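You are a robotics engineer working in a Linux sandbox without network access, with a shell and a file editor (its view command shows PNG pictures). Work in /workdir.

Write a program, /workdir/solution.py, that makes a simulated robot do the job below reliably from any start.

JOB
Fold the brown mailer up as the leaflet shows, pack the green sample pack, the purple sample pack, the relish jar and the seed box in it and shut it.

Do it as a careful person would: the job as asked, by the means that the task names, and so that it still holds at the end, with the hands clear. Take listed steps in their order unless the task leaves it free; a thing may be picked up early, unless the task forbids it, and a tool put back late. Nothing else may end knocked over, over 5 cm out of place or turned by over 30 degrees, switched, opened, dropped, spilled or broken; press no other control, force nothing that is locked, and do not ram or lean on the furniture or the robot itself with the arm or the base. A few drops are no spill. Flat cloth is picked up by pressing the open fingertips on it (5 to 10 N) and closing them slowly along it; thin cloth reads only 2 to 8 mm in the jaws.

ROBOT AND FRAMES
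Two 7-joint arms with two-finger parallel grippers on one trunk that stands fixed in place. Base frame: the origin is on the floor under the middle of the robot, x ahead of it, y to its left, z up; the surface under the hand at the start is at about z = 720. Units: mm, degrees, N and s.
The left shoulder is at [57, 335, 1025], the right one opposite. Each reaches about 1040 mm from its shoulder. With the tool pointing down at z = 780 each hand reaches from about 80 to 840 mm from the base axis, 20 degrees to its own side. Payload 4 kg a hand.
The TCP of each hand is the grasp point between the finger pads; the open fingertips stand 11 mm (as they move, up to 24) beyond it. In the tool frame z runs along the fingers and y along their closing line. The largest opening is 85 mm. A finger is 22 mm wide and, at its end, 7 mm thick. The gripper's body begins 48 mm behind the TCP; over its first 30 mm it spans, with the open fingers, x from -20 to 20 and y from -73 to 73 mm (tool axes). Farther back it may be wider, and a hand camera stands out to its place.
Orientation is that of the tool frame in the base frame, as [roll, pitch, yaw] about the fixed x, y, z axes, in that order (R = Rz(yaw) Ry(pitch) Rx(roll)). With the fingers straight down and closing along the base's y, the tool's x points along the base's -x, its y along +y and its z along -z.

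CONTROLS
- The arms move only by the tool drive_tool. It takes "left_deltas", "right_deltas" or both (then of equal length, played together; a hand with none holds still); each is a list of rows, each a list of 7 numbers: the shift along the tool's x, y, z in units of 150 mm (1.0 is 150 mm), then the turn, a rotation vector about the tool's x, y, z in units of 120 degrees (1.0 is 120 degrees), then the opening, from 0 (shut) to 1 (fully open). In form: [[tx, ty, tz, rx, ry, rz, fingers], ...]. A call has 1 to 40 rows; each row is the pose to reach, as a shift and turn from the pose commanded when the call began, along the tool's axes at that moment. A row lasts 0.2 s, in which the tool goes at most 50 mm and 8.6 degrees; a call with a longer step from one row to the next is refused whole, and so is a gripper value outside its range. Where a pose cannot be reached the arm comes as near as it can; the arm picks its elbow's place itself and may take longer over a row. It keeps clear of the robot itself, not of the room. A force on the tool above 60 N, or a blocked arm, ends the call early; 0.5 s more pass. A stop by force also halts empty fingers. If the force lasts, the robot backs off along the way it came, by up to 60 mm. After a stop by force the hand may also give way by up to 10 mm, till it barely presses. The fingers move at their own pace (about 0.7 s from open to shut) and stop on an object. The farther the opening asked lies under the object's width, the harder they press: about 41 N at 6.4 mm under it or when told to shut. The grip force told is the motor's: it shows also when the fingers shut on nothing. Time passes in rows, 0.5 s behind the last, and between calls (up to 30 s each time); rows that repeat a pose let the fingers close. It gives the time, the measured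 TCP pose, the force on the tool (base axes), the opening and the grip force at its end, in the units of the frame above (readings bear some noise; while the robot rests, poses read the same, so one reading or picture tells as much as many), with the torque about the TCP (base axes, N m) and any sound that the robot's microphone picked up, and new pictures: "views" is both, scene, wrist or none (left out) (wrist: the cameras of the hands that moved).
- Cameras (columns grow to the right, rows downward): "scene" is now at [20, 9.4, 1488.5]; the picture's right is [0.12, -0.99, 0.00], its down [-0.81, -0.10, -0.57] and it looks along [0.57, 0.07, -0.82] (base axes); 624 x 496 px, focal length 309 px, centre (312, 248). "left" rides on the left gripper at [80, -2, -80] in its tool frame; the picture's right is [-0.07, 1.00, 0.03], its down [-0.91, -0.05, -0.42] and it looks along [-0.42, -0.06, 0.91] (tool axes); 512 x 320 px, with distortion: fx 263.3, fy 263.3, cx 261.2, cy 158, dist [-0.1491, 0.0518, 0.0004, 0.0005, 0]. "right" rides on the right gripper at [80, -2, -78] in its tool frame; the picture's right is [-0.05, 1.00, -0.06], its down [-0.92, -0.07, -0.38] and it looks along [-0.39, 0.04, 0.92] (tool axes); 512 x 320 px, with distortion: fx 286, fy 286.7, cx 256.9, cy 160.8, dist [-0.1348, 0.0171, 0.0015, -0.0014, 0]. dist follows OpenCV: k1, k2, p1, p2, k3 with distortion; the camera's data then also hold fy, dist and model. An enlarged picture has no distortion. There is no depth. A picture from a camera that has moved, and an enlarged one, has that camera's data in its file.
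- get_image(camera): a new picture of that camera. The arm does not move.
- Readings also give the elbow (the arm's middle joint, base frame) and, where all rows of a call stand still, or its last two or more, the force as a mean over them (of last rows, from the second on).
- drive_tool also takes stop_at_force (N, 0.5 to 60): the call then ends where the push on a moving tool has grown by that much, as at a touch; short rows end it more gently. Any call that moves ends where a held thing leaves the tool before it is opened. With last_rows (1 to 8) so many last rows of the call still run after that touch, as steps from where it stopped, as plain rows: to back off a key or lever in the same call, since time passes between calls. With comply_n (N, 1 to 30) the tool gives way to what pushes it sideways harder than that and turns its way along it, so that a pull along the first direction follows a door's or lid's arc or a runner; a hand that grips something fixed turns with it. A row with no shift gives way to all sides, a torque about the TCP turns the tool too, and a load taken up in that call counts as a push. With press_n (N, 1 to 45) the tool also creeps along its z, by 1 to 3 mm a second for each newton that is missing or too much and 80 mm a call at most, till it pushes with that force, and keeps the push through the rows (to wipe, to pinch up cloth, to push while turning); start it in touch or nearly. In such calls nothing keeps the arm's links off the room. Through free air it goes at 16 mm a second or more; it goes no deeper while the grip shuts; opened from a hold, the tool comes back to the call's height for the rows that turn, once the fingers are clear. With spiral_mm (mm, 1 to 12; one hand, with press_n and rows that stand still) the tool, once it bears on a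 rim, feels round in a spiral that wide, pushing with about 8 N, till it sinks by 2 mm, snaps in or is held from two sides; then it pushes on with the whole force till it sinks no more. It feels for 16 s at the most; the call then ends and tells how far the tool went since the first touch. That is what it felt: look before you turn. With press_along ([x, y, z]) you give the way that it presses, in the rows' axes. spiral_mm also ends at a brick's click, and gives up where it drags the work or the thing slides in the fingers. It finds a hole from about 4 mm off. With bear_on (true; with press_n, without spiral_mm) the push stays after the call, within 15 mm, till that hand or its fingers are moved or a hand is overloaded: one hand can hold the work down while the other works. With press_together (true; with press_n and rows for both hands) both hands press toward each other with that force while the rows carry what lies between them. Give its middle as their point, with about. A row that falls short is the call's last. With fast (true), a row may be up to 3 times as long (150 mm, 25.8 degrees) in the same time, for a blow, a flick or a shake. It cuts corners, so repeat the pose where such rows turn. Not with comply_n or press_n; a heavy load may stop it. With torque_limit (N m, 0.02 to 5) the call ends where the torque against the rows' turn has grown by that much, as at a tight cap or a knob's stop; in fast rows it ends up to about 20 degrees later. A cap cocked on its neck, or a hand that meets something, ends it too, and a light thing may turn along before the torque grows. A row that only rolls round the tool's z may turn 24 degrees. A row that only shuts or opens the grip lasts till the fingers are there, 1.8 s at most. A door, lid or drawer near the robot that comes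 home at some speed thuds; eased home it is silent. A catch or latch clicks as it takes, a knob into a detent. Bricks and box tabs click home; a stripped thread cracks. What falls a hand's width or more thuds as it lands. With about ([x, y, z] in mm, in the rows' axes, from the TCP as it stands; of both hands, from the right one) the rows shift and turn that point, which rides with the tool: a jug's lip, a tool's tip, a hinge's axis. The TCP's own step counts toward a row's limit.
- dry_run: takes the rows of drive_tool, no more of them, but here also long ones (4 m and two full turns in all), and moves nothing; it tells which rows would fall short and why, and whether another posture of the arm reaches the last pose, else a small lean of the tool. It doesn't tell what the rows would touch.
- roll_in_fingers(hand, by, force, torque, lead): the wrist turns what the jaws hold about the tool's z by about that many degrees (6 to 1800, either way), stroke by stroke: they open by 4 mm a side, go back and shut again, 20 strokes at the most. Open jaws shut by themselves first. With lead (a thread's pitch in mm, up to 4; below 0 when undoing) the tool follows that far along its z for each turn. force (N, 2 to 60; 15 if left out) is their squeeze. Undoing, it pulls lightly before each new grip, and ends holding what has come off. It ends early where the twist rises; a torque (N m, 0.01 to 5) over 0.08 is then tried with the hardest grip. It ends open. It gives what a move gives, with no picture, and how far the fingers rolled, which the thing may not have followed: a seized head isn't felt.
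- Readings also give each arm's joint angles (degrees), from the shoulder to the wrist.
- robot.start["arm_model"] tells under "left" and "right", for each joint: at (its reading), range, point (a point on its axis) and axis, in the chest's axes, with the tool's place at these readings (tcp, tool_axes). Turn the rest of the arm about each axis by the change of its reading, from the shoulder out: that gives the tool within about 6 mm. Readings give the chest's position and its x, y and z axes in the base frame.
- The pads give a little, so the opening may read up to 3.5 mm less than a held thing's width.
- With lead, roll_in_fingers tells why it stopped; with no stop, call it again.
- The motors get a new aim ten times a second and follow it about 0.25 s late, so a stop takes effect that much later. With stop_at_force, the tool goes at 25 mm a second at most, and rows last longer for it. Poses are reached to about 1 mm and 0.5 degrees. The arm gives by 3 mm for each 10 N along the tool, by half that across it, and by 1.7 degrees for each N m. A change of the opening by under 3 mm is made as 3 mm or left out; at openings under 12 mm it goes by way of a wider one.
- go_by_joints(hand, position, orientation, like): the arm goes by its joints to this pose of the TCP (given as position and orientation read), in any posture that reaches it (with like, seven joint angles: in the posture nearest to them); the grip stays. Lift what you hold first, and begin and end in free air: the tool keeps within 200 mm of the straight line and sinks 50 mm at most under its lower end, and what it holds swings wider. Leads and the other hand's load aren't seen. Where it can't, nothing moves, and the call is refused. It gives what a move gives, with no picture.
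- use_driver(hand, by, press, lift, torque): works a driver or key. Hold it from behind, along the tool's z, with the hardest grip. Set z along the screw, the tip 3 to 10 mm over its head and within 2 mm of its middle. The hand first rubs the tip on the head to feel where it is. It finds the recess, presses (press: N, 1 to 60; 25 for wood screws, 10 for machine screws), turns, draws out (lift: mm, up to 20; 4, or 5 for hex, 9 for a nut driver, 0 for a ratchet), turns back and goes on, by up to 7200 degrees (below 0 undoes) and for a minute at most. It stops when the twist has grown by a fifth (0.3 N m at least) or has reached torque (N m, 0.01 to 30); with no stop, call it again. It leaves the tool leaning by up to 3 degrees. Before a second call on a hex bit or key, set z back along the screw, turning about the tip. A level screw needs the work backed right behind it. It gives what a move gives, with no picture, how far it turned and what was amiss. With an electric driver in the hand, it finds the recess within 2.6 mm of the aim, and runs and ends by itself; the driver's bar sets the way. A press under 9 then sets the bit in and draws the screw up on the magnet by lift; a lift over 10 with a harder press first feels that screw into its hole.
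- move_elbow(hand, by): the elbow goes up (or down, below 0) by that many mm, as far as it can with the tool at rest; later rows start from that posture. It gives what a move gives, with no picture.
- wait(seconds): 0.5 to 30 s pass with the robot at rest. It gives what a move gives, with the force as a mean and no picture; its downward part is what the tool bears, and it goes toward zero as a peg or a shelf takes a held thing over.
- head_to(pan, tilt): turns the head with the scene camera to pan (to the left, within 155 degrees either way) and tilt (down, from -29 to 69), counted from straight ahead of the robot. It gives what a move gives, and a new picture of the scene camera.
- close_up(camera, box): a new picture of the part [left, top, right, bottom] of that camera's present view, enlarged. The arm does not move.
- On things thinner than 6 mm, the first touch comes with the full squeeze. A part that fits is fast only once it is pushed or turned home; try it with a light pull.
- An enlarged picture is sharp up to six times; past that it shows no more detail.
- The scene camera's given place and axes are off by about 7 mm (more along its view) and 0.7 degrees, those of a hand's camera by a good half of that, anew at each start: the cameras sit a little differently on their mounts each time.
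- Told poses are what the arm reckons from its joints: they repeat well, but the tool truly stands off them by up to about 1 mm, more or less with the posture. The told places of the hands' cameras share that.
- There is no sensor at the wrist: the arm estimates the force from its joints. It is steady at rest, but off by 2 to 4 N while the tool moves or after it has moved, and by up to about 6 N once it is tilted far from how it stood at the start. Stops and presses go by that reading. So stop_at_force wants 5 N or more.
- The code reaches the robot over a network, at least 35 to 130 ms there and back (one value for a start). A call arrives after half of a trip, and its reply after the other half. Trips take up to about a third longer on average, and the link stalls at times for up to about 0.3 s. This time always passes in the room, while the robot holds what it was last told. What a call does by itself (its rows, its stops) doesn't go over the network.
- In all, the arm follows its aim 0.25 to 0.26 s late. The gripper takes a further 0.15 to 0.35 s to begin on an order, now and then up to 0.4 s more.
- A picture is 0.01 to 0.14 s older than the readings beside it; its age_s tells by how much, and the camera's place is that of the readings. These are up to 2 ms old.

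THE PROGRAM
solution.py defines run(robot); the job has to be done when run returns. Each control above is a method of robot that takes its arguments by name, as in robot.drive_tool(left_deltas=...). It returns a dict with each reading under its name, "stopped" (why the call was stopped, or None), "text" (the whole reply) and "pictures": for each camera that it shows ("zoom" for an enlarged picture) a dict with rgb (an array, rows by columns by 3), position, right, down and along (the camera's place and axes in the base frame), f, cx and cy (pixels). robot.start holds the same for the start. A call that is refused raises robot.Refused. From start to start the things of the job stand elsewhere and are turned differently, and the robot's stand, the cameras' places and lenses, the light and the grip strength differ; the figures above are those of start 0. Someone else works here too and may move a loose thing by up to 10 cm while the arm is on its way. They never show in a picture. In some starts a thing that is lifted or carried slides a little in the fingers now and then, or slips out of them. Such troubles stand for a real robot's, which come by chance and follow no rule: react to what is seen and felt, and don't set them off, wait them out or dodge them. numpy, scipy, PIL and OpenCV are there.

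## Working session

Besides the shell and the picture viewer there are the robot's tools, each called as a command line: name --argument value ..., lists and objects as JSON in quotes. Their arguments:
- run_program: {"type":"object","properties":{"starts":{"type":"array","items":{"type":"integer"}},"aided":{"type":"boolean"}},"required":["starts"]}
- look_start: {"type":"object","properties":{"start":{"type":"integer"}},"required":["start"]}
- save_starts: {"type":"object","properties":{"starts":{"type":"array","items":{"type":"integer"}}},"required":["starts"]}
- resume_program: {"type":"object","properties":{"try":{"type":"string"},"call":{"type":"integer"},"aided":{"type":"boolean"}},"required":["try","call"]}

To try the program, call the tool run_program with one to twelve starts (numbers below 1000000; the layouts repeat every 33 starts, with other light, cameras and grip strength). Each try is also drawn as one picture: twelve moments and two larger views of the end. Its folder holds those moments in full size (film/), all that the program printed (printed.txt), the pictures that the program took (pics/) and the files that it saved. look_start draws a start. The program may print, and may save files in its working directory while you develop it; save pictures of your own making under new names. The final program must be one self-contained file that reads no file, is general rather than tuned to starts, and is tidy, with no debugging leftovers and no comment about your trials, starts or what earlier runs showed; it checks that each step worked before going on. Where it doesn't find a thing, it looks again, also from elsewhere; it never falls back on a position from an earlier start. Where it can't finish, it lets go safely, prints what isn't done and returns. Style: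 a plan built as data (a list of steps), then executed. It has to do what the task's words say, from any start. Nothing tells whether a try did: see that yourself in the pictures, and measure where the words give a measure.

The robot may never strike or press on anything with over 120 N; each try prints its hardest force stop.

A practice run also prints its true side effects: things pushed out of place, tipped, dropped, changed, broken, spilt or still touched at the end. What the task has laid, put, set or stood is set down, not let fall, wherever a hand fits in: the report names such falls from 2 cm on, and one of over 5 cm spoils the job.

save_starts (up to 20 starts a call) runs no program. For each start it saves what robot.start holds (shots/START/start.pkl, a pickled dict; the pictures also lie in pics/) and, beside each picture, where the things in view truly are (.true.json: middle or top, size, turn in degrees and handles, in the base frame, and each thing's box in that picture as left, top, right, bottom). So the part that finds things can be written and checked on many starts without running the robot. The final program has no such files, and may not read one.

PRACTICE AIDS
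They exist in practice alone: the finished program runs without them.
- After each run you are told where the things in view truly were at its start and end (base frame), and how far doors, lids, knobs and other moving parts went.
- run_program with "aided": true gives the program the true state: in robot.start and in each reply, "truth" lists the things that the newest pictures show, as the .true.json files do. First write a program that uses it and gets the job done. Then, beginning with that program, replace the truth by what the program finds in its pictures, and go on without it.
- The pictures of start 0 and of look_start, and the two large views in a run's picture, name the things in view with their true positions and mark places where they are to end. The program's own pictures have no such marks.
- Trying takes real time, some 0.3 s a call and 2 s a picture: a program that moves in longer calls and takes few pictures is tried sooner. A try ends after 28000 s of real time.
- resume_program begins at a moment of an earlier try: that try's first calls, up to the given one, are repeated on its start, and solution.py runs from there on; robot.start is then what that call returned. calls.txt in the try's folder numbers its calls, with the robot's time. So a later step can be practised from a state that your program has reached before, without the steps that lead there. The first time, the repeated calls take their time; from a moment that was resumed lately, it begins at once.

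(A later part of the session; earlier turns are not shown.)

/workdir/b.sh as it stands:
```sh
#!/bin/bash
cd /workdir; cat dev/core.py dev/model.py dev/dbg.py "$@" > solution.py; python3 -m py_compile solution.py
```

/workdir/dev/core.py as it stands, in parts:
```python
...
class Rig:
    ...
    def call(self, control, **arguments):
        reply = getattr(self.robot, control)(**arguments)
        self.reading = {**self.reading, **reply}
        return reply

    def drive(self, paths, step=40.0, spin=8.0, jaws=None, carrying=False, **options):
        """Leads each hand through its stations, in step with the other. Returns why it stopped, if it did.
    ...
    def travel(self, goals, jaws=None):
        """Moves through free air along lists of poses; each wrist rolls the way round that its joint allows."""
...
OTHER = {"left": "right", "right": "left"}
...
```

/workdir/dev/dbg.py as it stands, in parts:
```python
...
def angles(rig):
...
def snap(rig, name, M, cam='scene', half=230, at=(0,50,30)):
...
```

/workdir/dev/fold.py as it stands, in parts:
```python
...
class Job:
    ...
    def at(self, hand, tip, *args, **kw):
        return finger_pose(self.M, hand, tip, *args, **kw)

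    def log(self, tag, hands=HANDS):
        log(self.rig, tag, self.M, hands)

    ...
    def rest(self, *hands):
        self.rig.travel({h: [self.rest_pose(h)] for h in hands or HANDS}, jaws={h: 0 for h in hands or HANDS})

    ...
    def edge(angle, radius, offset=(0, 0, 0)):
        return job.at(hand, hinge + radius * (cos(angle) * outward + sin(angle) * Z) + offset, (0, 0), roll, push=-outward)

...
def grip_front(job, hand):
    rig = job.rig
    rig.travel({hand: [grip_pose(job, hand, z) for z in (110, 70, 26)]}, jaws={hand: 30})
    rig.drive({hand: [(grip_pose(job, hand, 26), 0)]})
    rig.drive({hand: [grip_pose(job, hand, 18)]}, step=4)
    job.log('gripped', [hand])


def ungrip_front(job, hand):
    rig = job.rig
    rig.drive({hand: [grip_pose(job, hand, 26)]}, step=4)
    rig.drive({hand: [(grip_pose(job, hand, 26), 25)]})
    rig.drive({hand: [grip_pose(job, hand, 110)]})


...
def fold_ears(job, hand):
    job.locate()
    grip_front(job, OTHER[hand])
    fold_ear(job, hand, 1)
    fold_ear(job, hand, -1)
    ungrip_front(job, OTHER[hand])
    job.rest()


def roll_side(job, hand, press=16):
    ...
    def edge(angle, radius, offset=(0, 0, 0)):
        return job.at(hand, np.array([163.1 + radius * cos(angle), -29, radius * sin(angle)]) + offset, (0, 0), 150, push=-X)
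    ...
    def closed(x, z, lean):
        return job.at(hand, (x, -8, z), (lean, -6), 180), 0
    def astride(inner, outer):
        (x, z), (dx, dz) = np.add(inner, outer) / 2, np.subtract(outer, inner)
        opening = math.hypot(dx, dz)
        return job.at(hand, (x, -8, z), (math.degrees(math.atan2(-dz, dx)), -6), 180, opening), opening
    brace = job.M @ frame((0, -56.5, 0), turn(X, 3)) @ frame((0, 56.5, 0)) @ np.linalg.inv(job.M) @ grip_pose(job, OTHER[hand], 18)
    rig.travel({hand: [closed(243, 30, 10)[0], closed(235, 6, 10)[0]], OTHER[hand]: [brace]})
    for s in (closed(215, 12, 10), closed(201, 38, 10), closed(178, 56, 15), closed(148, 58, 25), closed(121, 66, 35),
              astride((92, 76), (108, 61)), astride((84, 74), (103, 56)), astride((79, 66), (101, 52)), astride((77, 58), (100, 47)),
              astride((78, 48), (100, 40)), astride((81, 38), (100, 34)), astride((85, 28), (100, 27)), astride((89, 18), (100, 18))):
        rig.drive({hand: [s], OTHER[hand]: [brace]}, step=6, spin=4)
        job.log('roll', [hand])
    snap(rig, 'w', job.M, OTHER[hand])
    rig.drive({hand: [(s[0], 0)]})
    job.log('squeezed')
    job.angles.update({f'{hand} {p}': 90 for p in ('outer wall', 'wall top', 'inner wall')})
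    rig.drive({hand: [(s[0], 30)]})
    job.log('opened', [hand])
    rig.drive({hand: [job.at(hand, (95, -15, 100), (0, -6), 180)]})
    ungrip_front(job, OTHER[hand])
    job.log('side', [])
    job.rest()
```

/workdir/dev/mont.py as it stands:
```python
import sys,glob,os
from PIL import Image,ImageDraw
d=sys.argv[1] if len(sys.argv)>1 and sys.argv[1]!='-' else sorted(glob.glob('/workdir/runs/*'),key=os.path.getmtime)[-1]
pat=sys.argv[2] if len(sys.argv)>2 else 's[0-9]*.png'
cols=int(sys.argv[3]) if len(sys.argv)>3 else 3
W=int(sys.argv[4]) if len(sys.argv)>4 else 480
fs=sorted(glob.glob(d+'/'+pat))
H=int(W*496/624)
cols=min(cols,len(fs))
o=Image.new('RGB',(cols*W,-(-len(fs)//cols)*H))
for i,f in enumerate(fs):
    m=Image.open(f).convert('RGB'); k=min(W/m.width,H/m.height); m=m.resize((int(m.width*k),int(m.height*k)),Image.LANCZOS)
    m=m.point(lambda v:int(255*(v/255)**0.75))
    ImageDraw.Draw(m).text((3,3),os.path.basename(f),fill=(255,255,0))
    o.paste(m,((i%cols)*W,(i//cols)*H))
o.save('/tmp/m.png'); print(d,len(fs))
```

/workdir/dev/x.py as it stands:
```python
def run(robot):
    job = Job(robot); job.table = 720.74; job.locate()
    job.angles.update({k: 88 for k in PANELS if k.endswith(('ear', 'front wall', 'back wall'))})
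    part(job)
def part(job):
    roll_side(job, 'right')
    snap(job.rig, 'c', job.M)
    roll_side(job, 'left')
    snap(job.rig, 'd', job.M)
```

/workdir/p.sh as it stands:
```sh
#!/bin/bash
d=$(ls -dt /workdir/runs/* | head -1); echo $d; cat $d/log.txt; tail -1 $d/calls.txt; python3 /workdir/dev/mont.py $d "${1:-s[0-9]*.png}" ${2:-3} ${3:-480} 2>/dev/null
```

```bash
cd /workdir && ./p.sh "s[0-9]*.png" 2 640 | cut -c1-260
```

```text
/workdir/runs/025_start2
[248] gripped: l tip[-41.8 -56.3  25.6] err[0.3 0.2 7.7] F[-1.  -3.  17.7] o2.9 | M505,1,722 y-90 t0 LbE=82 LfE=89 RfE=89 bW=75 fW=90 lid=1 
[253] push: l tip[-40.4 -55.7  25.3] err[-9.5  0.8  7.4] F[-16.3  -2.5  20.9] o2.9 | r tip[232.3 -27.7   0.3] err[15.9  1.4  2.8] F[24.2 -1.9  9.9] o0.0 | M506,-1,722 y-90 t0  
[257] lifted: r tip[196.  -26.9  54.5] err[3.8 2.1 8.1] F[ 8.4 -2.3 21.4] o0.0 | M506,0,722 y-90 t0 RbE=82 RiW=68 
[259] pried: M506,-2,722 y-90 t0 RWt=1 RiW=31 
[262] roll: r tip[214.3  -7.6  12.2] err[-0.6  0.3  0.2] F[ 1.3 -0.7  1.5] o0.0 | RWt=4 RiW=42 fW=87 
[263] roll: r tip[199.9  -7.7  38.7] err[-1.   0.2  0.7] F[-0.1 -2.  -0.3] o0.0 | RWt=6 RiW=47 RoW=10 
[265] roll: r tip[177.5  -7.3  56.7] err[-0.4  0.7  0.7] F[ 1.5 -1.2 -0.2] o0.0 | RWt=9 RiW=56 RoW=20 
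[267] roll: r tip[147.5  -7.1  58.6] err[-0.5  0.8  0.6] F[ 1.9  0.5 -1.3] o0.0 | M506,-1,722 y-90 t0 RWt=13 RiW=82 RoW=26 
[268] roll: r tip[120.7  -7.1  66.8] err[-0.3  0.9  0.8] F[ 2.1 -0.8  0.3] o0.0 | RWt=12 RiW=90 RoW=46 
[270] roll: r tip[99.8 -6.9 72. ] err[-0.1  1.   3.4] F[2.1 0.5 3.5] o21.8 | RbE=93 RiW=103 RoW=55 
[271] roll: r tip[94.  -6.5 69. ] err[0.4 1.4 3.9] F[1.7 0.8 5.1] o28.2 | RWt=11 RbE=113 RiW=102 RoW=64 
[272] roll: r tip[90.  -6.4 61.9] err[0.1 1.5 2.6] F[0.5 0.6 3.5] o28.8 | RbE=112 RoW=69 
[273] roll: r tip[86.2 -6.  57. ] err[-2.   1.8  4.2] F[-0.1  1.7  6.1] o27.2 | RWt=10 RbE=122 RoW=74 
[275] roll: r tip[81.7 -5.8 55.8] err[-6.7  2.1 11.5] F[-5.3 -1.2 19.6] o25.9 | RbE=132 RoW=78 fW=86 
STOP 276.6 stopped in row 3 (right hand): the held thing left the tool; the commanded pose is now the measured one
[278] roll: r tip[82.9 -5.2 50.4] err[-7.2  2.5 14.2] F[-7.7  0.8 24.7] o20.8 | M507,-2,722 y-90 t0 RWt=8 RbE=88 RfE=88 RiW=115 RoW=79 
STOP 279.0 stopped in row 3 (right hand): the held thing left the tool; the commanded pose is now the measured one
[280] roll: r tip[80.6 -4.5 50. ] err[-11.1   3.3  22.4] F[-7.7 -0.3 42.6] o17.3 | M508,-2,722 y-90 t0 RWt=5 RbE=92 RfE=91 RiW=118 RoW=80 
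[282] roll: r tip[77.8 -4.4 44.5] err[-16.    3.1  26.4] F[-14.5  -2.2  50.2] o16.0 | RWt=4 RbE=89 RiW=124 RoW=84 fW=88 
STOP 283.9 stopped in row 1 (right hand): the held thing left the tool; the commanded pose is now the measured one
[285] squeezed: l tip[-30.7 -56.1  25.4] err[3.1 0.3 0.4] F[ 8.8  3.4 -0.6] o3.2 | r tip[87.7 -8.1 25.5] err[-6.6 -0.1  7.2] F[-13.1  -2.3  11.3] o0.0 | M506,-11,722 y-91 t0 RWt=47 RbE=90 RfE=90 RiW=125 RoW=90 bW=88 fW=86 
[288] opened: r tip[ 77.7 -10.8  27.7] err[-16.5  -2.8   9.1] F[-12.7  -1.3   3. ] o28.5 | M505,-15,722 y-92 t0 RWt=46 
[293] side: M505,2,722 y-90 t0 RWt=22 RbE=83 RfE=88 RiW=73 RoW=50 fW=89 lid=0 
[300] gripped: r tip[ 42.9 -55.1  25.9] err[0.9 1.3 7.9] F[ 3.3 -3.3 16.6] o2.9 | M507,2,722 y-90 t0 bW=86 fW=90 
[304] push: l tip[-232.4  -28.7   -0.2] err[-16.    0.4   2.3] F[-20.7   0.1   7.1] o0.0 | r tip[ 40.5 -54.2  26.1] err[9.8 2.2 8.1] F[17.4 -3.  19.3] o2.9 | M508,4,722 y-90 t0  
[309] lifted: l tip[-195.9  -28.3   52.4] err[-3.7  0.7  6. ] F[-6.6 -1.6 13.7] o0.0 | M508,5,722 y-90 t0 LWt=0 LiW=70 
[310] pried: M508,6,722 y-90 t0 LWt=1 LiW=34 LoW=0 
[313] roll: l tip[-216.    -7.1   12.6] err[-1.   0.8  0.6] F[-1.   2.2  0. ] o0.0 | M508,5,722 y-90 t0 LWt=2 LiW=42 fW=86 
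[315] roll: l tip[-201.4   -7.4   38. ] err[-0.4  0.5 -0. ] F[-0.4 -0.2 -1.3] o0.0 | LWt=5 LiW=49 LoW=8 
[317] roll: l tip[-179.    -8.1   55.7] err[-1.  -0.1 -0.3] F[-2.2  0.1 -2.3] o0.0 | LWt=8 LiW=60 LoW=16 fW=87 
[318] roll: l tip[-148.7   -7.5   58.5] err[-0.5  0.5  0.5] F[-0.2  1.1  0.9] o0.0 | M508,4,722 y-90 t0 LWt=12 LiW=83 LoW=22 fW=86 
[320] roll: l tip[-121.8   -7.3   67. ] err[-0.8  0.7  1. ] F[-1.1  1.2 -0.1] o0.0 | LiW=93 LoW=38 
[321] roll: l tip[-101.    -7.4   69.2] err[-1.   0.6  0.7] F[-0.6  2.2  1.8] o22.1 | LWt=10 LiW=113 LoW=32 
[322] roll: l tip[-95.7  -7.3  66.5] err[-2.1  0.7  1.5] F[-1.9  3.   4.1] o26.9 | LbE=92 LfE=90 LiW=115 LoW=36 
[324] roll: l tip[-93.6  -6.7  61.4] err[-3.5  1.4  2.3] F[-3.6  3.   7. ] o27.5 | M509,3,722 y-90 t0 LbE=98 LfE=99 LoW=38 
[325] roll: l tip[-89.4  -7.4  52.8] err[-0.9  0.6  0.2] F[ 1.1  2.5 -0.4] o26.9 | LWt=0 LbE=84 LfE=91 LiW=100 LoW=17 
[326] roll: l tip[-89.5  -7.8  43.5] err[-0.5  0.2 -0.4] F[ 0.8  1.8 -0.8] o23.0 | LWt=4 LbE=82 LfE=89 LiW=94 LoW=13 
[328] roll: l tip[-91.4  -7.6  36. ] err[-1.   0.3  0. ] F[ 2.2  2.  -0.7] o19.2 | LWt=1 LiW=64 LoW=12 
[329] roll: l tip[-93.2  -7.8  27.8] err[-0.6  0.1  0.3] F[ 1.5  1.3 -2.4] o15.4 |  
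[330] roll: l tip[-94.4  -7.6  17.8] err[ 0.1  0.4 -0.2] F[ 1.1 -0.   0.2] o11.2 |  
[332] squeezed: l tip[-95.5  -7.6  18.3] err[-1.   0.5  0.1] F[-0.5  0.   0.2] o3.2 | r tip[ 41.9 -54.8  25.5] err[0.1 2.5 7.4] F[ 1.4 -0.2 16. ] o2.9 | LfE=90 
[333] opened: l tip[-95.4  -7.7  19. ] err[-0.9  0.4  0.3] F[2.1 0.3 0. ] o30.1 | LfE=89 
[338] side: M506,2,722 y-90 t0 fW=90 
153 340.2 s close_up
/workdir/runs/025_start2 4
```

View /tmp/m.png

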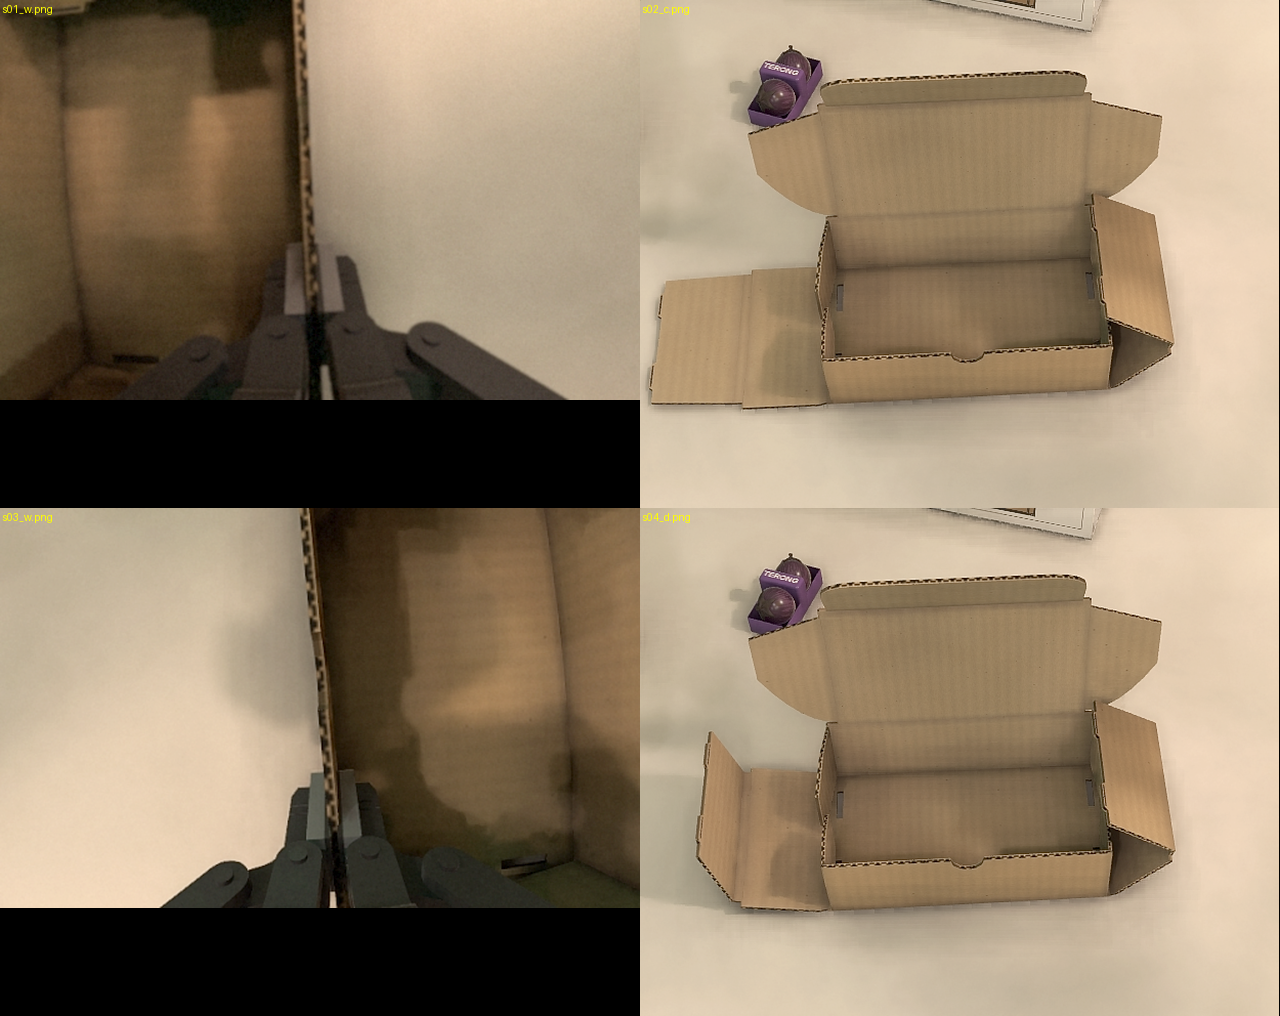

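```bash
cd /workdir && python3 - <<'E'
s=open('dev/fold.py').read()
old=s[s.index("    for s in (closed(215, 12, 10)"):s.index("        rig.drive({hand: [s], OTHER[hand]: [brace]}, step=6, spin=4)")]
new='''    rig.drive({hand: [closed(*s) for s in ((215, 12, 10), (201, 38, 10), (180, 60, 15), (156, 78, 20), (132, 89, 25), (108, 94, 30), (82, 94, 30), (70, 91, 30))]}, step=12)
    job.log('raised', [hand])
    rig.drive({hand: [closed(*s) for s in ((108, 96, 30), (135, 92, 30), (175, 85, 30))] + [astride((170, 60), (190, 48))]}, step=25)
    job.log('released', [hand])
    for s in (astride((152, 60), (172, 48)), astride((132, 70), (152, 58)), astride((110, 77), (130, 65)),
              astride((92, 78), (112, 65)), astride((84, 74), (103, 56)), astride((79, 66), (101, 52)), astride((77, 58), (100, 47)),
              astride((78, 48), (100, 40)), astride((81, 38), (100, 34)), astride((85, 28), (100, 27)), astride((89, 18), (100, 18))):
'''
s=s.replace(old,new).replace("    snap(rig, 'w', job.M, OTHER[hand])\n","    snap(rig, 'w', job.M, hand)\n")
open('dev/fold.py','w').write(s)
E
./b.sh dev/fold.py dev/x.py
```

```text
(no output)
```

resume_program --try "runs/024_start2" --call 87 --aided true

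```text
start 2: the program ran to its end; ended at 345 s after 64 calls; force stops 0; side effects: none; picture: runs/026_start2/film.png
truly, at the start (base frame, mm): brown mailer middle [462.0, -13.0, 722.0], turned -110.0 degrees; sample pack middle [705.0, -333.0, 738.0], turned -49.0 degrees; brown mailer inside top [466.0, -14.0, 723.0], turned -110.0 degrees; sample pack middle [737.0, 140.0, 738.0], turned -112.0 degrees; relish jar middle [702.0, 282.0, 738.0], turned -94.0 degrees; seed box middle [558.0, -293.0, 729.0], turned 107.0 degrees; brown mailer left inner wall middle [527.0, 168.0, 722.0], turned to 0.0 degrees (shut 90.0, open 0.0); brown mailer left wall top middle [516.0, 138.0, 722.0], turned to 0.0 degrees (shut 90.0, open 0.0); brown mailer left outer wall middle [505.0, 107.0, 722.0], turned to -0.0 degrees (shut 90.0, open 0.0); brown mailer left back ear middle [582.0, 72.0, 722.0], turned to 0.0 degrees (shut 90.0, open 0.0); brown mailer left front ear middle [423.0, 128.0, 722.0], turned to -0.0 degrees (shut 90.0, open 0.0); brown mailer left lid wing middle [659.0, 32.0, 722.0], turned to 0.0 degrees (shut 90.0, open 0.0); brown mailer right back ear middle [501.0, -154.0, 722.0], turned to 0.0 degrees (shut 90.0, open 0.0); brown mailer right lid wing middle [586.0, -172.0, 722.0], turned to 0.0 degrees (shut 90.0, open 0.0); brown mailer back wall middle [543.0, -42.0, 722.0], turned to -0.0 degrees (shut 90.0, open 0.0); brown mailer front wall middle [382.0, 16.0, 722.0], turned to 0.0 degrees (shut 90.0, open 0.0)
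truly, at the end (base frame, mm): brown mailer middle [504.0, 0.0, 722.0], turned -90.0 degrees; sample pack middle [705.0, -333.0, 738.0], turned -49.0 degrees; brown mailer inside top [508.0, 0.0, 723.0], turned -90.0 degrees; sample pack middle [737.0, 140.0, 738.0], turned -112.0 degrees; relish jar middle [702.0, 282.0, 738.0], turned -94.0 degrees; seed box middle [558.0, -293.0, 729.0], turned 107.0 degrees; brown mailer right inner wall middle [504.0, -118.0, 794.0], turned to 66.3 degrees (shut 90.0, open 0.0); brown mailer right wall top middle [504.0, -136.0, 770.0], turned to 17.4 degrees (shut 90.0, open 0.0); brown mailer left wall top middle [504.0, 134.0, 771.0], turned to 27.3 degrees (shut 90.0, open 0.0); brown mailer left inner wall middle [504.0, 110.0, 788.0], turned to 72.6 degrees (shut 90.0, open 0.0); brown mailer right lid wing middle [579.0, -109.0, 834.0], turned to 0.2 degrees (shut 90.0, open 0.0); brown mailer left lid wing middle [579.0, 108.0, 834.0], turned to 0.1 degrees (shut 90.0, open 0.0); brown mailer right outer wall middle [504.0, -117.0, 745.0], turned to 51.1 degrees (shut 90.0, open 0.0); brown mailer left outer wall middle [504.0, 116.0, 745.0], turned to 51.7 degrees (shut 90.0, open 0.0); brown mailer right front ear middle [472.0, -96.0, 750.0], turned to 89.4 degrees (shut 90.0, open 0.0); brown mailer left front ear middle [472.0, 95.0, 750.0], turned to 89.2 degrees (shut 90.0, open 0.0)
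truly, parts that move: brown mailer left inner wall turns from 90 (shut) to 0 (open) degrees: 0 at the start, 0 to 124 on the way, 72.6 at the end; brown mailer left wall top turns from 90 (shut) to 0 (open) degrees: 0 at the start, 0 to 53.6 on the way, 27.3 at the end; brown mailer left outer wall turns from 90 (shut) to 0 (open) degrees: -0 at the start, -0.1 to 90.6 on the way, 51.7 at the end; brown mailer left back ear turns from 90 (shut) to 0 (open) degrees: 0 at the start, 0 to 91.9 on the way, 81.8 at the end; brown mailer left front ear turns from 90 (shut) to 0 (open) degrees: -0 at the start, -0 to 95.4 on the way, 89.2 at the end; brown mailer left lid wing turns from 90 (shut) to 0 (open) degrees: 0 at the start, 0 to 0.1 on the way, 0.1 at the end; brown mailer right back ear turns from 90 (shut) to 0 (open) degrees: 0 at the start, 0 to 92.1 on the way, 82.6 at the end; brown mailer right lid wing turns from 90 (shut) to 0 (open) degrees: 0 at the start, 0 to 0.2 on the way, 0.2 at the end
```

```bash
cd /workdir && ./p.sh "s[0-9]*.png" 2 560 | cut -c1-260
```

```text
/workdir/runs/026_start2
[248] gripped: l tip[-41.8 -56.3  25.6] err[0.3 0.2 7.7] F[-1.  -3.  17.7] o2.9 | M505,1,722 y-90 t0 LbE=82 LfE=89 RfE=89 bW=75 fW=90 lid=1 
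[253] push: l tip[-40.3 -55.7  25.3] err[-9.4  0.8  7.4] F[-16.4  -2.4  21.4] o2.9 | r tip[232.4 -27.8   0.3] err[16.   1.3  2.8] F[24.2 -1.9  9.5] o0.0 | M506,-1,722 y-90 t0  
[257] lifted: r tip[196.  -26.8  54.5] err[3.8 2.2 8.1] F[ 7.6 -3.7 19.9] o0.0 | M506,0,722 y-90 t0 RbE=82 RiW=68 
[259] pried: M506,-1,722 y-90 t0 RWt=1 RiW=31 
[265] raised: r tip[69.4 -7.1 91.9] err[-0.5  0.8  0.9] F[ 1.5 -0.8  0.5] o0.0 | RWt=8 RbE=88 RiW=52 RoW=86 fW=86 
[268] released: r tip[179.6  -7.8  53.9] err[-0.3  0.1 -0.1] F[-0.7 -0.9 -0.7] o22.7 | RWt=1 RbE=83 RiW=32 RoW=40 
[269] roll: r tip[161.7  -7.4  54.9] err[-0.2  0.5  0.9] F[ 0.6 -0.  -1.2] o22.7 | RoW=51 
[271] roll: r tip[140.8  -6.8  65. ] err[-1.1  1.1  1. ] F[-0.6 -0.2 -0.9] o22.7 | RoW=67 
[272] roll: r tip[119.3  -7.   72.1] err[-0.6  0.9  1.1] F[-0.1 -0.2 -0.9] o22.7 | RWt=2 RbE=87 RiW=33 RoW=82 
[273] roll: r tip[101.2  -7.3  71.9] err[-0.7  0.7  0.4] F[ 1.  -1.1  0.7] o22.7 | RWt=5 RbE=90 RfE=90 RiW=40 RoW=90 
[275] roll: r tip[93.  -7.3 66.3] err[-0.4  0.7  1.3] F[1.1 1.3 2.4] o25.9 | RWt=10 RbE=91 RfE=91 RiW=53 
[276] roll: r tip[89.9 -7.  61. ] err[-0.   1.   1.9] F[ 0.7 -0.   3.9] o25.9 | RWt=17 RbE=92 RfE=96 RiW=70 RoW=91 
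[277] roll: r tip[88.7 -6.9 55. ] err[0.3 1.1 2.4] F[ 3.5 -0.6  5. ] o26.9 | RfE=101 RiW=89 
[278] roll: r tip[90.6 -6.8 46.9] err[1.6 1.2 3. ] F[ 3.1 -0.3  8. ] o22.7 | RWt=14 RiW=118 
[280] roll: r tip[90.7 -6.5 43.9] err[0.2 1.3 7.8] F[ 6.3 -3.9 16.9] o22.1 | M507,-1,722 y-90 t0 RWt=20 RbE=91 RfE=97 RiW=120 
[281] roll: r tip[91.2 -6.5 42.6] err[-1.   1.4 15. ] F[ 4.3 -3.7 26.1] o20.8 | RWt=28 RfE=93 RiW=118 RoW=90 
[282] roll: r tip[92.4 -6.3 41.6] err[-2.   1.5 23.5] F[ 6.2 -8.8 45.7] o19.5 | RWt=35 RfE=90 RiW=116 
[284] squeezed: l tip[-39.9 -56.4  25.2] err[2.  0.8 7.1] F[ 1.2 -0.4 13. ] o2.9 | r tip[92.3 -6.4 40.8] err[-2.1  1.4 22.7] F[ 6.3 -8.7 44.4] o19.2 | RWt=38 RiW=115 
[286] opened: r tip[92.7 -6.3 42.4] err[-1.4  1.6 23.7] F[-4.2 -1.4  2.1] o30.1 | RWt=29 RbE=89 RfE=89 RiW=111 RoW=89 
[291] side: M504,1,722 y-90 t0 RWt=17 RbE=83 RiW=66 RoW=51 fW=90 
[298] gripped: r tip[ 40.  -55.   26.2] err[-1.9  1.3  8.2] F[-0.6 -2.3 17.3] o2.9 | M506,1,722 y-90 t0 bW=77 lid=0 
[303] push: l tip[-231.5  -28.1   -0.4] err[-15.1   0.9   2.1] F[-21.7   0.2   7.9] o0.0 | r tip[ 38.3 -53.3  26.2] err[7.6 3.  8.2] F[16.8 -3.4 21.5] o2.9 | M508,3,722 y-90 t0  
[307] lifted: l tip[-197.3  -28.9   51.3] err[-4.9  0.1  4.9] F[-8.2 -3.  13.1] o0.0 | M509,2,722 y-91 t0 LWt=1 LiW=64 
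[308] pried: M508,3,722 y-91 t0 LiW=29 fW=89 
[315] raised: l tip[-69.4  -8.8  90.5] err[ 0.7 -0.9 -0.4] F[-0.3  0.6  1.2] o0.0 | LWt=8 LbE=90 LfE=90 LiW=47 LoW=90 fW=86 
[318] released: l tip[-179.3   -8.8   53.5] err[ 0.7 -0.7 -0.4] F[ 1.2 -0.   1.9] o22.7 | LWt=1 LfE=89 LiW=29 LoW=42 
[319] roll: l tip[-162.2   -8.3   53.7] err[-0.1 -0.2 -0.2] F[1.4 1.  0.4] o22.7 | LbE=82 LoW=51 
[320] roll: l tip[-141.7   -8.2   63.5] err[ 0.4 -0.2 -0.4] F[-0.8  2.1 -0.3] o22.7 | LoW=67 
[322] roll: l tip[-119.7   -8.4   70.4] err[ 0.4 -0.3 -0.5] F[-0.6  1.4  0.9] o22.7 | LWt=2 LbE=87 LiW=30 LoW=82 
[323] roll: l tip[-101.6   -8.1   70.9] err[ 0.5 -0.  -0.5] F[-0.8  2.6 -0.8] o22.7 | LWt=6 LbE=90 LfE=90 LiW=39 LoW=90 
[324] roll: l tip[-93.9  -8.2  65.8] err[-0.4 -0.2  0.8] F[-1.2  3.7  2.2] o25.9 | M508,2,722 y-91 t0 LWt=12 LfE=91 LiW=51 
[325] roll: l tip[-88.9  -8.6  60.5] err[ 1.  -0.5  1.4] F[0.3 1.2 2.4] o25.9 | LWt=22 LbE=91 LfE=95 LiW=65 LoW=91 
[326] roll: l tip[-88.5  -8.9  53.7] err[ 0.  -1.   1.1] F[-0.9  0.6  4.3] o26.2 | LWt=29 LbE=92 LiW=80 
STOP 328.2 stopped in row 2 (left hand): the held thing left the tool; the commanded pose is now the measured one
[329] roll: l tip[-88.9  -9.1  44.2] err[ 0.2 -1.1  0.2] F[-0.7  1.1 -4.2] o25.0 | M508,2,722 y-90 t0 LWt=18 LbE=90 LfE=90 LiW=116 LoW=90 
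[330] roll: l tip[-90.1  -8.2  42. ] err[ 0.4 -0.3  6. ] F[-4.4 -2.7 10.2] o19.5 | M509,2,722 y-90 t0 LWt=23 LfE=91 LiW=124 
[332] roll: l tip[-91.   -7.7  38.7] err[ 1.5  0.2 11.2] F[-5.9 -2.  18.7] o18.2 | M509,1,722 y-90 t0 LWt=31 LfE=90 
[334] roll: l tip[-92.7  -6.9  34.1] err[ 1.7  0.9 16.1] F[-4.4 -5.9 26.8] o14.7 | LWt=42 
[335] squeezed: l tip[-95.   -6.5  30.1] err[-0.4  1.3 12.1] F[-5.8 -1.4 20.1] o9.9 | r tip[ 39.5 -54.4  25.6] err[-2.3  2.7  7.5] F[-0.9 -0.1 13.9] o3.2 | LWt=54 
[338] opened: l tip[-95.2  -6.9  31.2] err[-0.5  1.  12.5] F[ 3.   2.3 -1.4] o30.4 | M508,1,722 y-90 t0 LWt=44 LbE=89 LfE=89 LiW=114 LoW=89 
[343] side: M504,0,722 y-90 t0 LWt=27 LbE=82 LiW=73 LoW=52 fW=90 
151 345.2 s close_up
/workdir/runs/026_start2 4
```

View /tmp/m.png

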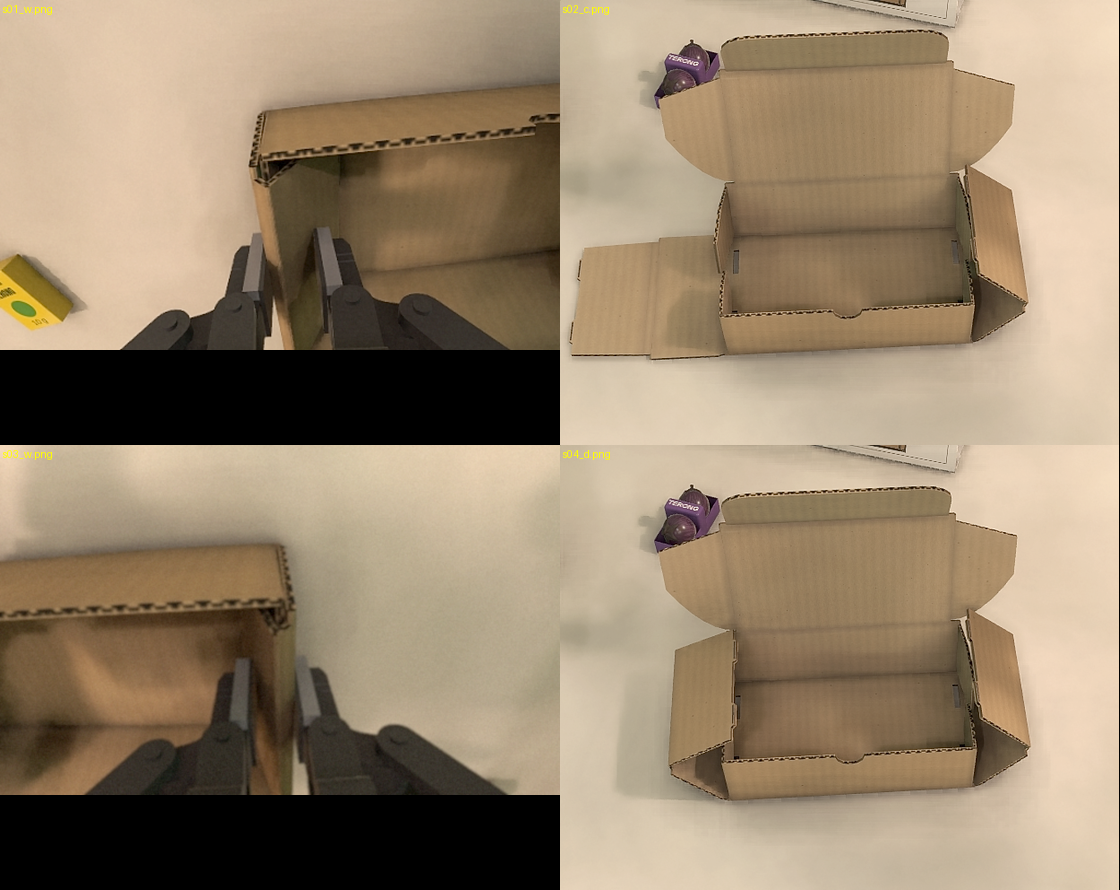

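```bash
cd /workdir && python3 - <<'E'
s=open('dev/fold.py').read()
i=s.index("    rig.drive({hand: [closed(*s) for s in ((215, 12, 10)")
s=s[:i]+'''    def go(*stations):
        for s in stations:
            rig.drive({hand: [s], OTHER[hand]: [brace]}, step=6, spin=4)
            job.log('roll', [hand])
    rig.drive({hand: [closed(*s) for s in ((215, 12, 10), (201, 38, 10), (180, 60, 15), (156, 78, 20), (132, 89, 25), (108, 94, 30), (82, 94, 30), (70, 91, 30))]}, step=12)
    job.log('raised', [hand])
    if hand == 'left':
        rig.drive({hand: [closed(*s) for s in ((108, 96, 30), (135, 92, 30), (175, 85, 35), (168, 52, 45))]}, step=25)
        job.log('released', [hand])
        go(closed(150, 52, 45), closed(125, 65, 45), closed(101, 68, 45), closed(93, 63, 40), closed(86, 57, 35), closed(84, 52, 20), closed(88, 48, 5))
        rig.call('wait', seconds=3)
        job.log('ironed', [hand])
        go(closed(100, 70, 10), closed(160, 80, 30), astride((150, 85), (190, 62)), astride((110, 100), (150, 77)))
    go(astride((70, 88), (108, 62)), astride((62, 70), (101, 50)), astride((62, 52), (100, 40)), astride((70, 38), (100, 33)), astride((80, 30), (100, 30)), astride((89, 27), (100, 27)))
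    if hand == 'right':
        go(astride((100, 27), (125, 27)), astride((112, 27), (137, 27)), astride((112, 20), (137, 20)), astride((112, 13), (137, 13)), astride((112, 6), (137, 6)), astride((89, 14), (114, 14)))
    else:
        go(astride((89, 17), (100, 17)))
    s = astride((94.5, 15), (95.5, 15))
    snap(rig, 'w', job.M, hand)
    rig.drive({hand: [(s[0], 0)]})
    job.log('squeezed')
    job.angles.update({f'{hand} {p}': 90 for p in ('outer wall', 'wall top', 'inner wall')})
    rig.drive({hand: [(s[0], 30)]})
    job.log('opened', [hand])
    rig.drive({hand: [job.at(hand, (95, -15, 100), (0, -6), 180)]})
    ungrip_front(job, OTHER[hand])
    job.log('side', [])
    job.rest()


def seat_back(job, hand):
    rig = job.rig
    def P(x, y):
        return job.at(hand, (x, y, 118), (45, 0), 170)
    rig.travel({hand: [P(190, 60), P(180, 125), P(112, 125)]}, jaws={hand: 0})
    rig.drive({hand: [P(112, 45)]}, step=12)
    job.log('seat', [hand])
    rig.drive({hand: [P(112, 85), P(190, 85)]})
    job.log('seated', [])
'''
s=s.replace("    grip_front(job, OTHER[hand])\n    def edge(","    grip_front(job, OTHER[hand])\n    seat_back(job, hand)\n    def edge(")
open('dev/fold.py','w').write(s)
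E
./b.sh dev/fold.py dev/x.py
```

```text
(no output)
```

resume_program --try "runs/024_start2" --call 87 --aided true

```text
start 2: the program ran to its end; ended at 378 s after 80 calls; force stops 0; side effects: none; picture: runs/027_start2/film.png
truly, at the start (base frame, mm): brown mailer middle [462.0, -13.0, 722.0], turned -110.0 degrees; sample pack middle [705.0, -333.0, 738.0], turned -49.0 degrees; brown mailer inside top [466.0, -14.0, 723.0], turned -110.0 degrees; sample pack middle [737.0, 140.0, 738.0], turned -112.0 degrees; relish jar middle [702.0, 282.0, 738.0], turned -94.0 degrees; seed box middle [558.0, -293.0, 729.0], turned 107.0 degrees; brown mailer left inner wall middle [527.0, 168.0, 722.0], turned to 0.0 degrees (shut 90.0, open 0.0); brown mailer left wall top middle [516.0, 138.0, 722.0], turned to 0.0 degrees (shut 90.0, open 0.0); brown mailer left outer wall middle [505.0, 107.0, 722.0], turned to -0.0 degrees (shut 90.0, open 0.0); brown mailer left back ear middle [582.0, 72.0, 722.0], turned to 0.0 degrees (shut 90.0, open 0.0); brown mailer left front ear middle [423.0, 128.0, 722.0], turned to -0.0 degrees (shut 90.0, open 0.0); brown mailer left lid wing middle [659.0, 32.0, 722.0], turned to 0.0 degrees (shut 90.0, open 0.0); brown mailer right back ear middle [501.0, -154.0, 722.0], turned to 0.0 degrees (shut 90.0, open 0.0); brown mailer right lid wing middle [586.0, -172.0, 722.0], turned to 0.0 degrees (shut 90.0, open 0.0); brown mailer back wall middle [543.0, -42.0, 722.0], turned to -0.0 degrees (shut 90.0, open 0.0); brown mailer front wall middle [382.0, 16.0, 722.0], turned to 0.0 degrees (shut 90.0, open 0.0)
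truly, at the end (base frame, mm): brown mailer middle [506.0, 1.0, 722.0], turned -90.0 degrees; sample pack middle [705.0, -333.0, 738.0], turned -49.0 degrees; brown mailer inside top [510.0, 1.0, 723.0], turned -90.0 degrees; sample pack middle [737.0, 140.0, 738.0], turned -112.0 degrees; relish jar middle [702.0, 282.0, 738.0], turned -94.0 degrees; seed box middle [558.0, -293.0, 729.0], turned 107.0 degrees; brown mailer right inner wall middle [506.0, -138.0, 790.0], turned to 68.4 degrees (shut 90.0, open 0.0); brown mailer right wall top middle [506.0, -145.0, 761.0], turned to 1.4 degrees (shut 90.0, open 0.0); brown mailer left wall top middle [506.0, 134.0, 771.0], turned to 57.1 degrees (shut 90.0, open 0.0); brown mailer left inner wall middle [506.0, 110.0, 792.0], turned to 33.1 degrees (shut 90.0, open 0.0); brown mailer right lid wing middle [570.0, -107.0, 836.0], turned to 1.0 degrees (shut 90.0, open 0.0); brown mailer left lid wing middle [570.0, 109.0, 836.0], turned to 1.1 degrees (shut 90.0, open 0.0); brown mailer left outer wall middle [506.0, 117.0, 745.0], turned to 52.1 degrees (shut 90.0, open 0.0); brown mailer right outer wall middle [506.0, -120.0, 740.0], turned to 39.2 degrees (shut 90.0, open 0.0); brown mailer right front ear middle [475.0, -94.0, 750.0], turned to 89.3 degrees (shut 90.0, open 0.0); brown mailer left front ear middle [475.0, 96.0, 750.0], turned to 88.8 degrees (shut 90.0, open 0.0)
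truly, parts that move: brown mailer left inner wall turns from 90 (shut) to 0 (open) degrees: 0 at the start, 0 to 68.6 on the way, 33.1 at the end; brown mailer left wall top turns from 90 (shut) to 0 (open) degrees: 0 at the start, 0 to 97.7 on the way, 57.1 at the end; brown mailer left outer wall turns from 90 (shut) to 0 (open) degrees: -0 at the start, -0.1 to 92 on the way, 52.1 at the end; brown mailer left back ear turns from 90 (shut) to 0 (open) degrees: 0 at the start, 0 to 107.4 on the way, 83.3 at the end; brown mailer left front ear turns from 90 (shut) to 0 (open) degrees: -0 at the start, -0 to 133.8 on the way, 88.8 at the end; brown mailer left lid wing turns from 90 (shut) to 0 (open) degrees: 0 at the start, 0 to 11.6 on the way, 1.1 at the end; brown mailer right back ear turns from 90 (shut) to 0 (open) degrees: 0 at the start, 0 to 117.4 on the way, 82.6 at the end; brown mailer right lid wing turns from 90 (shut) to 0 (open) degrees: 0 at the start, 0 to 10.1 on the way, 1 at the end
```

```bash
cd /workdir && ./p.sh "s[0-9]*.png" 2 480 | cut -c1-260
```

```text
/workdir/runs/027_start2
[248] gripped: l tip[-41.8 -56.3  25.6] err[0.3 0.2 7.7] F[-1.  -3.  17.7] o2.9 | M505,1,722 y-90 t0 LbE=82 LfE=89 RfE=89 bW=75 fW=90 lid=1 
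[253] seat: r tip[111.8  46.  119.7] err[-0.1  0.9  1.6] F[0.2 4.3 1.3] o0.0 | M505,0,724 y-90 t2 RbE=82 RlidWg=10 bW=92 fW=92 lid=9 
[254] seated: M505,0,722 y-90 t0 RlidWg=1 bW=89 fW=90 lid=1 
[260] push: l tip[-40.3 -55.4  25.4] err[-9.4  1.1  7.5] F[-16.8  -1.1  20.4] o2.9 | r tip[232.4 -27.4   0.3] err[16.1  1.6  2.8] F[23.7 -2.1 10. ] o0.0 | M506,-1,722 y-90 t0  
[264] lifted: r tip[195.2 -26.9  54.6] err[3.1 2.  8.2] F[ 8.  -1.7 18.9] o0.0 | M506,0,722 y-90 t0 RiW=69 
[265] pried: M506,-1,722 y-90 t0 RWt=1 RiW=32 
[272] raised: r tip[69.4 -7.1 91.4] err[-0.6  0.7  0.4] F[-0.9 -0.3  0. ] o0.0 | RWt=8 RbE=89 RiW=54 RoW=86 fW=86 
[274] roll: r tip[88.9 -7.5 75.9] err[-0.1  0.5  0.8] F[-0.8  1.3  2. ] o46.4 | RWt=12 RbE=83 RiW=107 RoW=44 
[275] roll: r tip[81.9 -6.7 63.8] err[0.3 1.2 3.6] F[0.8 0.7 5.7] o45.4 | RWt=10 RbE=115 RfE=110 RiW=109 RoW=59 
[276] roll: r tip[81.3 -6.  49.2] err[0.3 1.9 2.8] F[1.7 2.  4.4] o43.2 | RbE=117 RfE=89 RiW=108 RoW=67 
[278] roll: r tip[80.5 -5.2 42. ] err[-4.3  2.7  6.2] F[-4.9  1.7 10.1] o33.6 | RWt=9 RbE=101 RfE=86 RiW=109 RoW=65 
[279] roll: r tip[83.2 -5.1 40.1] err[-6.5  2.8  9.5] F[-4.4 -0.8 16.3] o30.7 | M506,-2,722 y-91 t0 RbE=93 RiW=110 RoW=63 
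[280] roll: r tip[83.6 -5.1 40.1] err[-10.4   2.7  12.3] F[-9.4  0.1 19.9] o30.7 | M506,-3,722 y-91 t0 RbE=92 
[281] roll: r tip[96.9 -6.2 40.8] err[-14.9   1.7  13.3] F[-18.3  -1.2  20.7] o30.7 | M506,-8,722 y-91 t0 RbE=85 RfE=84 RiW=111 RoW=55 
[282] roll: r tip[119.6  -6.2  34. ] err[-4.5  1.8  6.4] F[-5.2  1.   9.6] o32.0 | M506,-7,722 y-91 t0 RbE=82 RfE=79 RiW=117 RoW=30 fW=87 
[283] roll: r tip[120.1  -5.7  29.4] err[-4.   2.3  8.6] F[-3.  -0.2 14. ] o34.6 | RbE=81 RfE=78 
[284] roll: r tip[119.3  -4.5  22. ] err[-4.8  3.4  8.2] F[-7.   0.2 13.6] o34.9 | RbE=80 
[286] roll: r tip[119.2  -4.2  18.1] err[-4.9  3.8 11.2] F[-6.   0.8 19.9] o35.2 | RoW=29 
[287] roll: r tip[107.   -4.   19.8] err[5.4 4.  5. ] F[ 9.6  0.8 12. ] o35.2 | M505,0,722 y-91 t0 RWt=8 RbE=84 RfE=85 RoW=35 fW=86 
[288] squeezed: l tip[-42.7 -57.1  24.7] err[-0.8  0.2  6.7] F[-1.7 -2.1 15.9] o3.2 | r tip[102.8  -3.7  21.9] err[7.6 4.3 6. ] F[11.7  1.2 12.9] o35.2 | M505,1,722 y-91 t0 RbE=89 RfE=89 RiW=116 RoW=38 
[294] opened: r tip[102.   -3.7  22.4] err[6.8 4.3 6.5] F[10.8  1.3 13.6] o35.2 | RbE=90 RfE=90 
STOP 295.2 stopped in row 3 (right hand): the held thing left the tool; the commanded pose is now the measured one
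[300] side: M506,1,722 y-90 t0 RWt=1 RbE=83 RfE=89 RiW=69 RoW=40 fW=90 
[306] gripped: r tip[ 41.3 -55.7  25.9] err[-0.6  0.8  7.9] F[ 0.7 -3.3 16. ] o2.9 | M507,2,722 y-90 t0 bW=86 
[311] seat: l tip[-113.3   45.7  118.7] err[-1.3  0.6  0.7] F[1.7 4.6 0.4] o0.0 | M506,2,724 y-90 t2 LlidWg=12 RbE=88 RiW=68 RoW=39 bW=92 fW=92 lid=9 
[312] seated: M507,2,722 y-90 t0 LlidWg=1 RbE=84 bW=89 fW=90 lid=1 
[318] push: l tip[-232.8  -27.6   -0.5] err[-16.5   1.5   2. ] F[-21.6  -0.7   8.2] o0.0 | r tip[ 39.5 -54.8  26. ] err[8.8 1.7 8. ] F[16.5 -2.5 19.9] o2.9 | M508,4,722 y-90 t0 bW=88 
[323] lifted: l tip[-196.7  -26.8   53.9] err[-4.5  2.2  7.5] F[-7.9 -0.3 14.8] o0.0 | LiW=69 
[324] pried: LWt=1 LiW=32 
[331] raised: l tip[-70.8  -7.2  91.3] err[-0.7  0.8  0.4] F[0.4 1.3 1.9] o0.0 | LWt=8 LbE=89 LiW=52 LoW=86 RbE=83 fW=87 
[333] released: l tip[-168.9   -7.7   52. ] err[-0.9  0.4 -0. ] F[ 1.1  0.8 -2. ] o0.0 | LWt=1 LbE=82 LiW=32 LoW=40 
[334] roll: l tip[-151.    -7.3   52.5] err[-1.   0.8  0.5] F[0.8 3.4 0.1] o0.0 | LoW=49 
[336] roll: l tip[-125.6   -7.7   65.3] err[-0.6  0.3  0.3] F[ 1.2  3.1 -1.3] o0.0 | LbE=86 LoW=71 
[338] roll: l tip[-102.2   -8.    68.3] err[-1.2  0.1  0.3] F[-0.7  3.7 -1.6] o0.0 | LWt=3 LbE=90 LfE=90 LoW=90 
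[339] roll: l tip[-96.1  -6.3  68. ] err[-3.1  1.6  4.9] F[-7.7  1.5  9.5] o0.0 | M509,2,722 y-90 t0 LWt=14 LbE=98 LfE=107 LiW=39 LoW=91 fW=86 
[340] roll: l tip[-89.4  -5.6  63.9] err[-3.5  2.4  6.8] F[-6.8  1.1 13.4] o0.0 | M509,1,722 y-90 t0 LWt=68 LbE=107 LfE=133 LiW=33 LoW=92 
[341] roll: l tip[-88.4  -5.4  61.9] err[-4.2  2.6  9.9] F[-9.5 -2.7 21.1] o0.0 | LWt=82 LfE=134 LiW=14 
[342] roll: l tip[-88.   -5.3  61.2] err[-0.   2.6 13.2] F[-5.7 -0.8 23.3] o0.0 |  
[346] ironed: l tip[-87.6  -5.3  61.2] err[ 0.4  2.6 13.2] F[-4.9 -0.3 22.5] o0.0 | LWt=83 LiW=13 
[348] roll: l tip[-100.2   -7.5   70.5] err[-0.2  0.5  0.5] F[0.2 1.  0.2] o0.0 | LWt=54 LbE=87 LfE=89 LiW=29 LoW=74 fW=87 
[351] roll: l tip[-160.4   -7.2   80.1] err[-0.4  0.7  0.2] F[0.9 2.5 1.3] o0.0 | LWt=47 LiW=31 LoW=52 
[352] roll: l tip[-170.2   -7.8   73.6] err[-0.2  0.1  0. ] F[ 1.5  0.8 -0.7] o46.4 |  
[354] roll: l tip[-130.3   -6.9   88. ] err[-0.3  1.  -0.6] F[1.7 1.3 0.5] o46.4 | LbE=82 
[357] roll: l tip[-90.3  -7.2  76.6] err[-1.1  0.9  1.6] F[0.2 1.3 5.7] o46.4 | LWt=68 LbE=85 LiW=34 LoW=67 
[358] roll: l tip[-81.7  -6.4  62. ] err[0.  1.5 1.7] F[0.6 1.4 3.7] o46.1 | LbE=88 LoW=84 
[360] roll: l tip[-82.9  -5.4  48.8] err[-1.7  2.5  2.6] F[-0.2  3.6  5.9] o41.9 | LWt=72 LbE=90 LfE=90 LiW=40 LoW=90 
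[361] roll: l tip[-84.6  -5.8  39. ] err[0.4 2.2 3.3] F[0.4 0.5 5.4] o32.6 | LWt=88 LiW=53 
[363] roll: l tip[-88.3  -5.8  37. ] err[1.6 2.2 6.3] F[-0.  -0.8 13.1] o32.0 | LWt=94 LiW=59 
[364] roll: l tip[-88.4  -5.7  37. ] err[5.9 2.2 9.1] F[ 4.6  0.4 15.5] o32.0 | LWt=95 LiW=57 
[365] roll: l tip[-88.8  -4.9  27.4] err[5.4 3.  9.3] F[ 3.7  0.4 14.1] o34.9 | LWt=98 LbE=89 LfE=89 LiW=62 LoW=89 fW=86 
[366] squeezed: l tip[-88.7  -4.7  27. ] err[ 5.9  3.3 11.1] F[ 3.3  0.7 15.7] o35.2 | r tip[ 41.3 -55.1  25.6] err[-0.6  2.2  7.5] F[ 2.  -0.1 15.2] o3.2 |  
STOP 368.5 stopped in row 1 (left hand): the held thing left the tool; the commanded pose is now the measured one
[370] opened: l tip[-89.5  -5.6  23. ] err[5.4 2.4 7.2] F[ 8.8 -0.1 14.6] o35.2 | M509,4,722 y-90 t0 LiW=63 
STOP 370.9 stopped in row 3 (left hand): the held thing left the tool; the commanded pose is now the measured one
[376] side: M506,1,722 y-90 t0 LWt=57 LbE=83 LiW=33 LoW=52 fW=90 
167 378.0 s close_up
/workdir/runs/027_start2 4
```

```bash
cd /workdir && python3 dev/mont.py runs/027_start2 "s0[13]*.png" 2 700; ls runs/027_start2 runs/027_start2/film | head -40; sed -n '150,167p' runs/027_start2/calls.txt
```

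```text
runs/027_start2 2
runs/027_start2:
calls.txt
film
film.png
log.txt
pics
printed.txt
s01_w.png
s02_c.png
s03_w.png
s04_d.png
solution.py

runs/027_start2/film:
00_243s.png
01_257s.png
02_272s.png
03_272s.png
04_287s.png
05_301s.png
06_318s.png
07_336s.png
08_354s.png
09_354s.png
10_373s.png
11_378s.png
150 356.6 s drive_tool
151 358.3 s drive_tool
152 359.6 s drive_tool
153 361.1 s drive_tool
154 362.8 s drive_tool
155 363.6 s drive_tool
156 365.4 s drive_tool
157 365.5 s get_image
158 366.4 s drive_tool
159 368.5 s drive_tool
160 369.8 s drive_tool
161 370.9 s drive_tool
162 372.5 s drive_tool
163 373.3 s drive_tool
164 374.7 s drive_tool
165 375.9 s drive_tool
166 377.9 s drive_tool
167 378.0 s close_up
```

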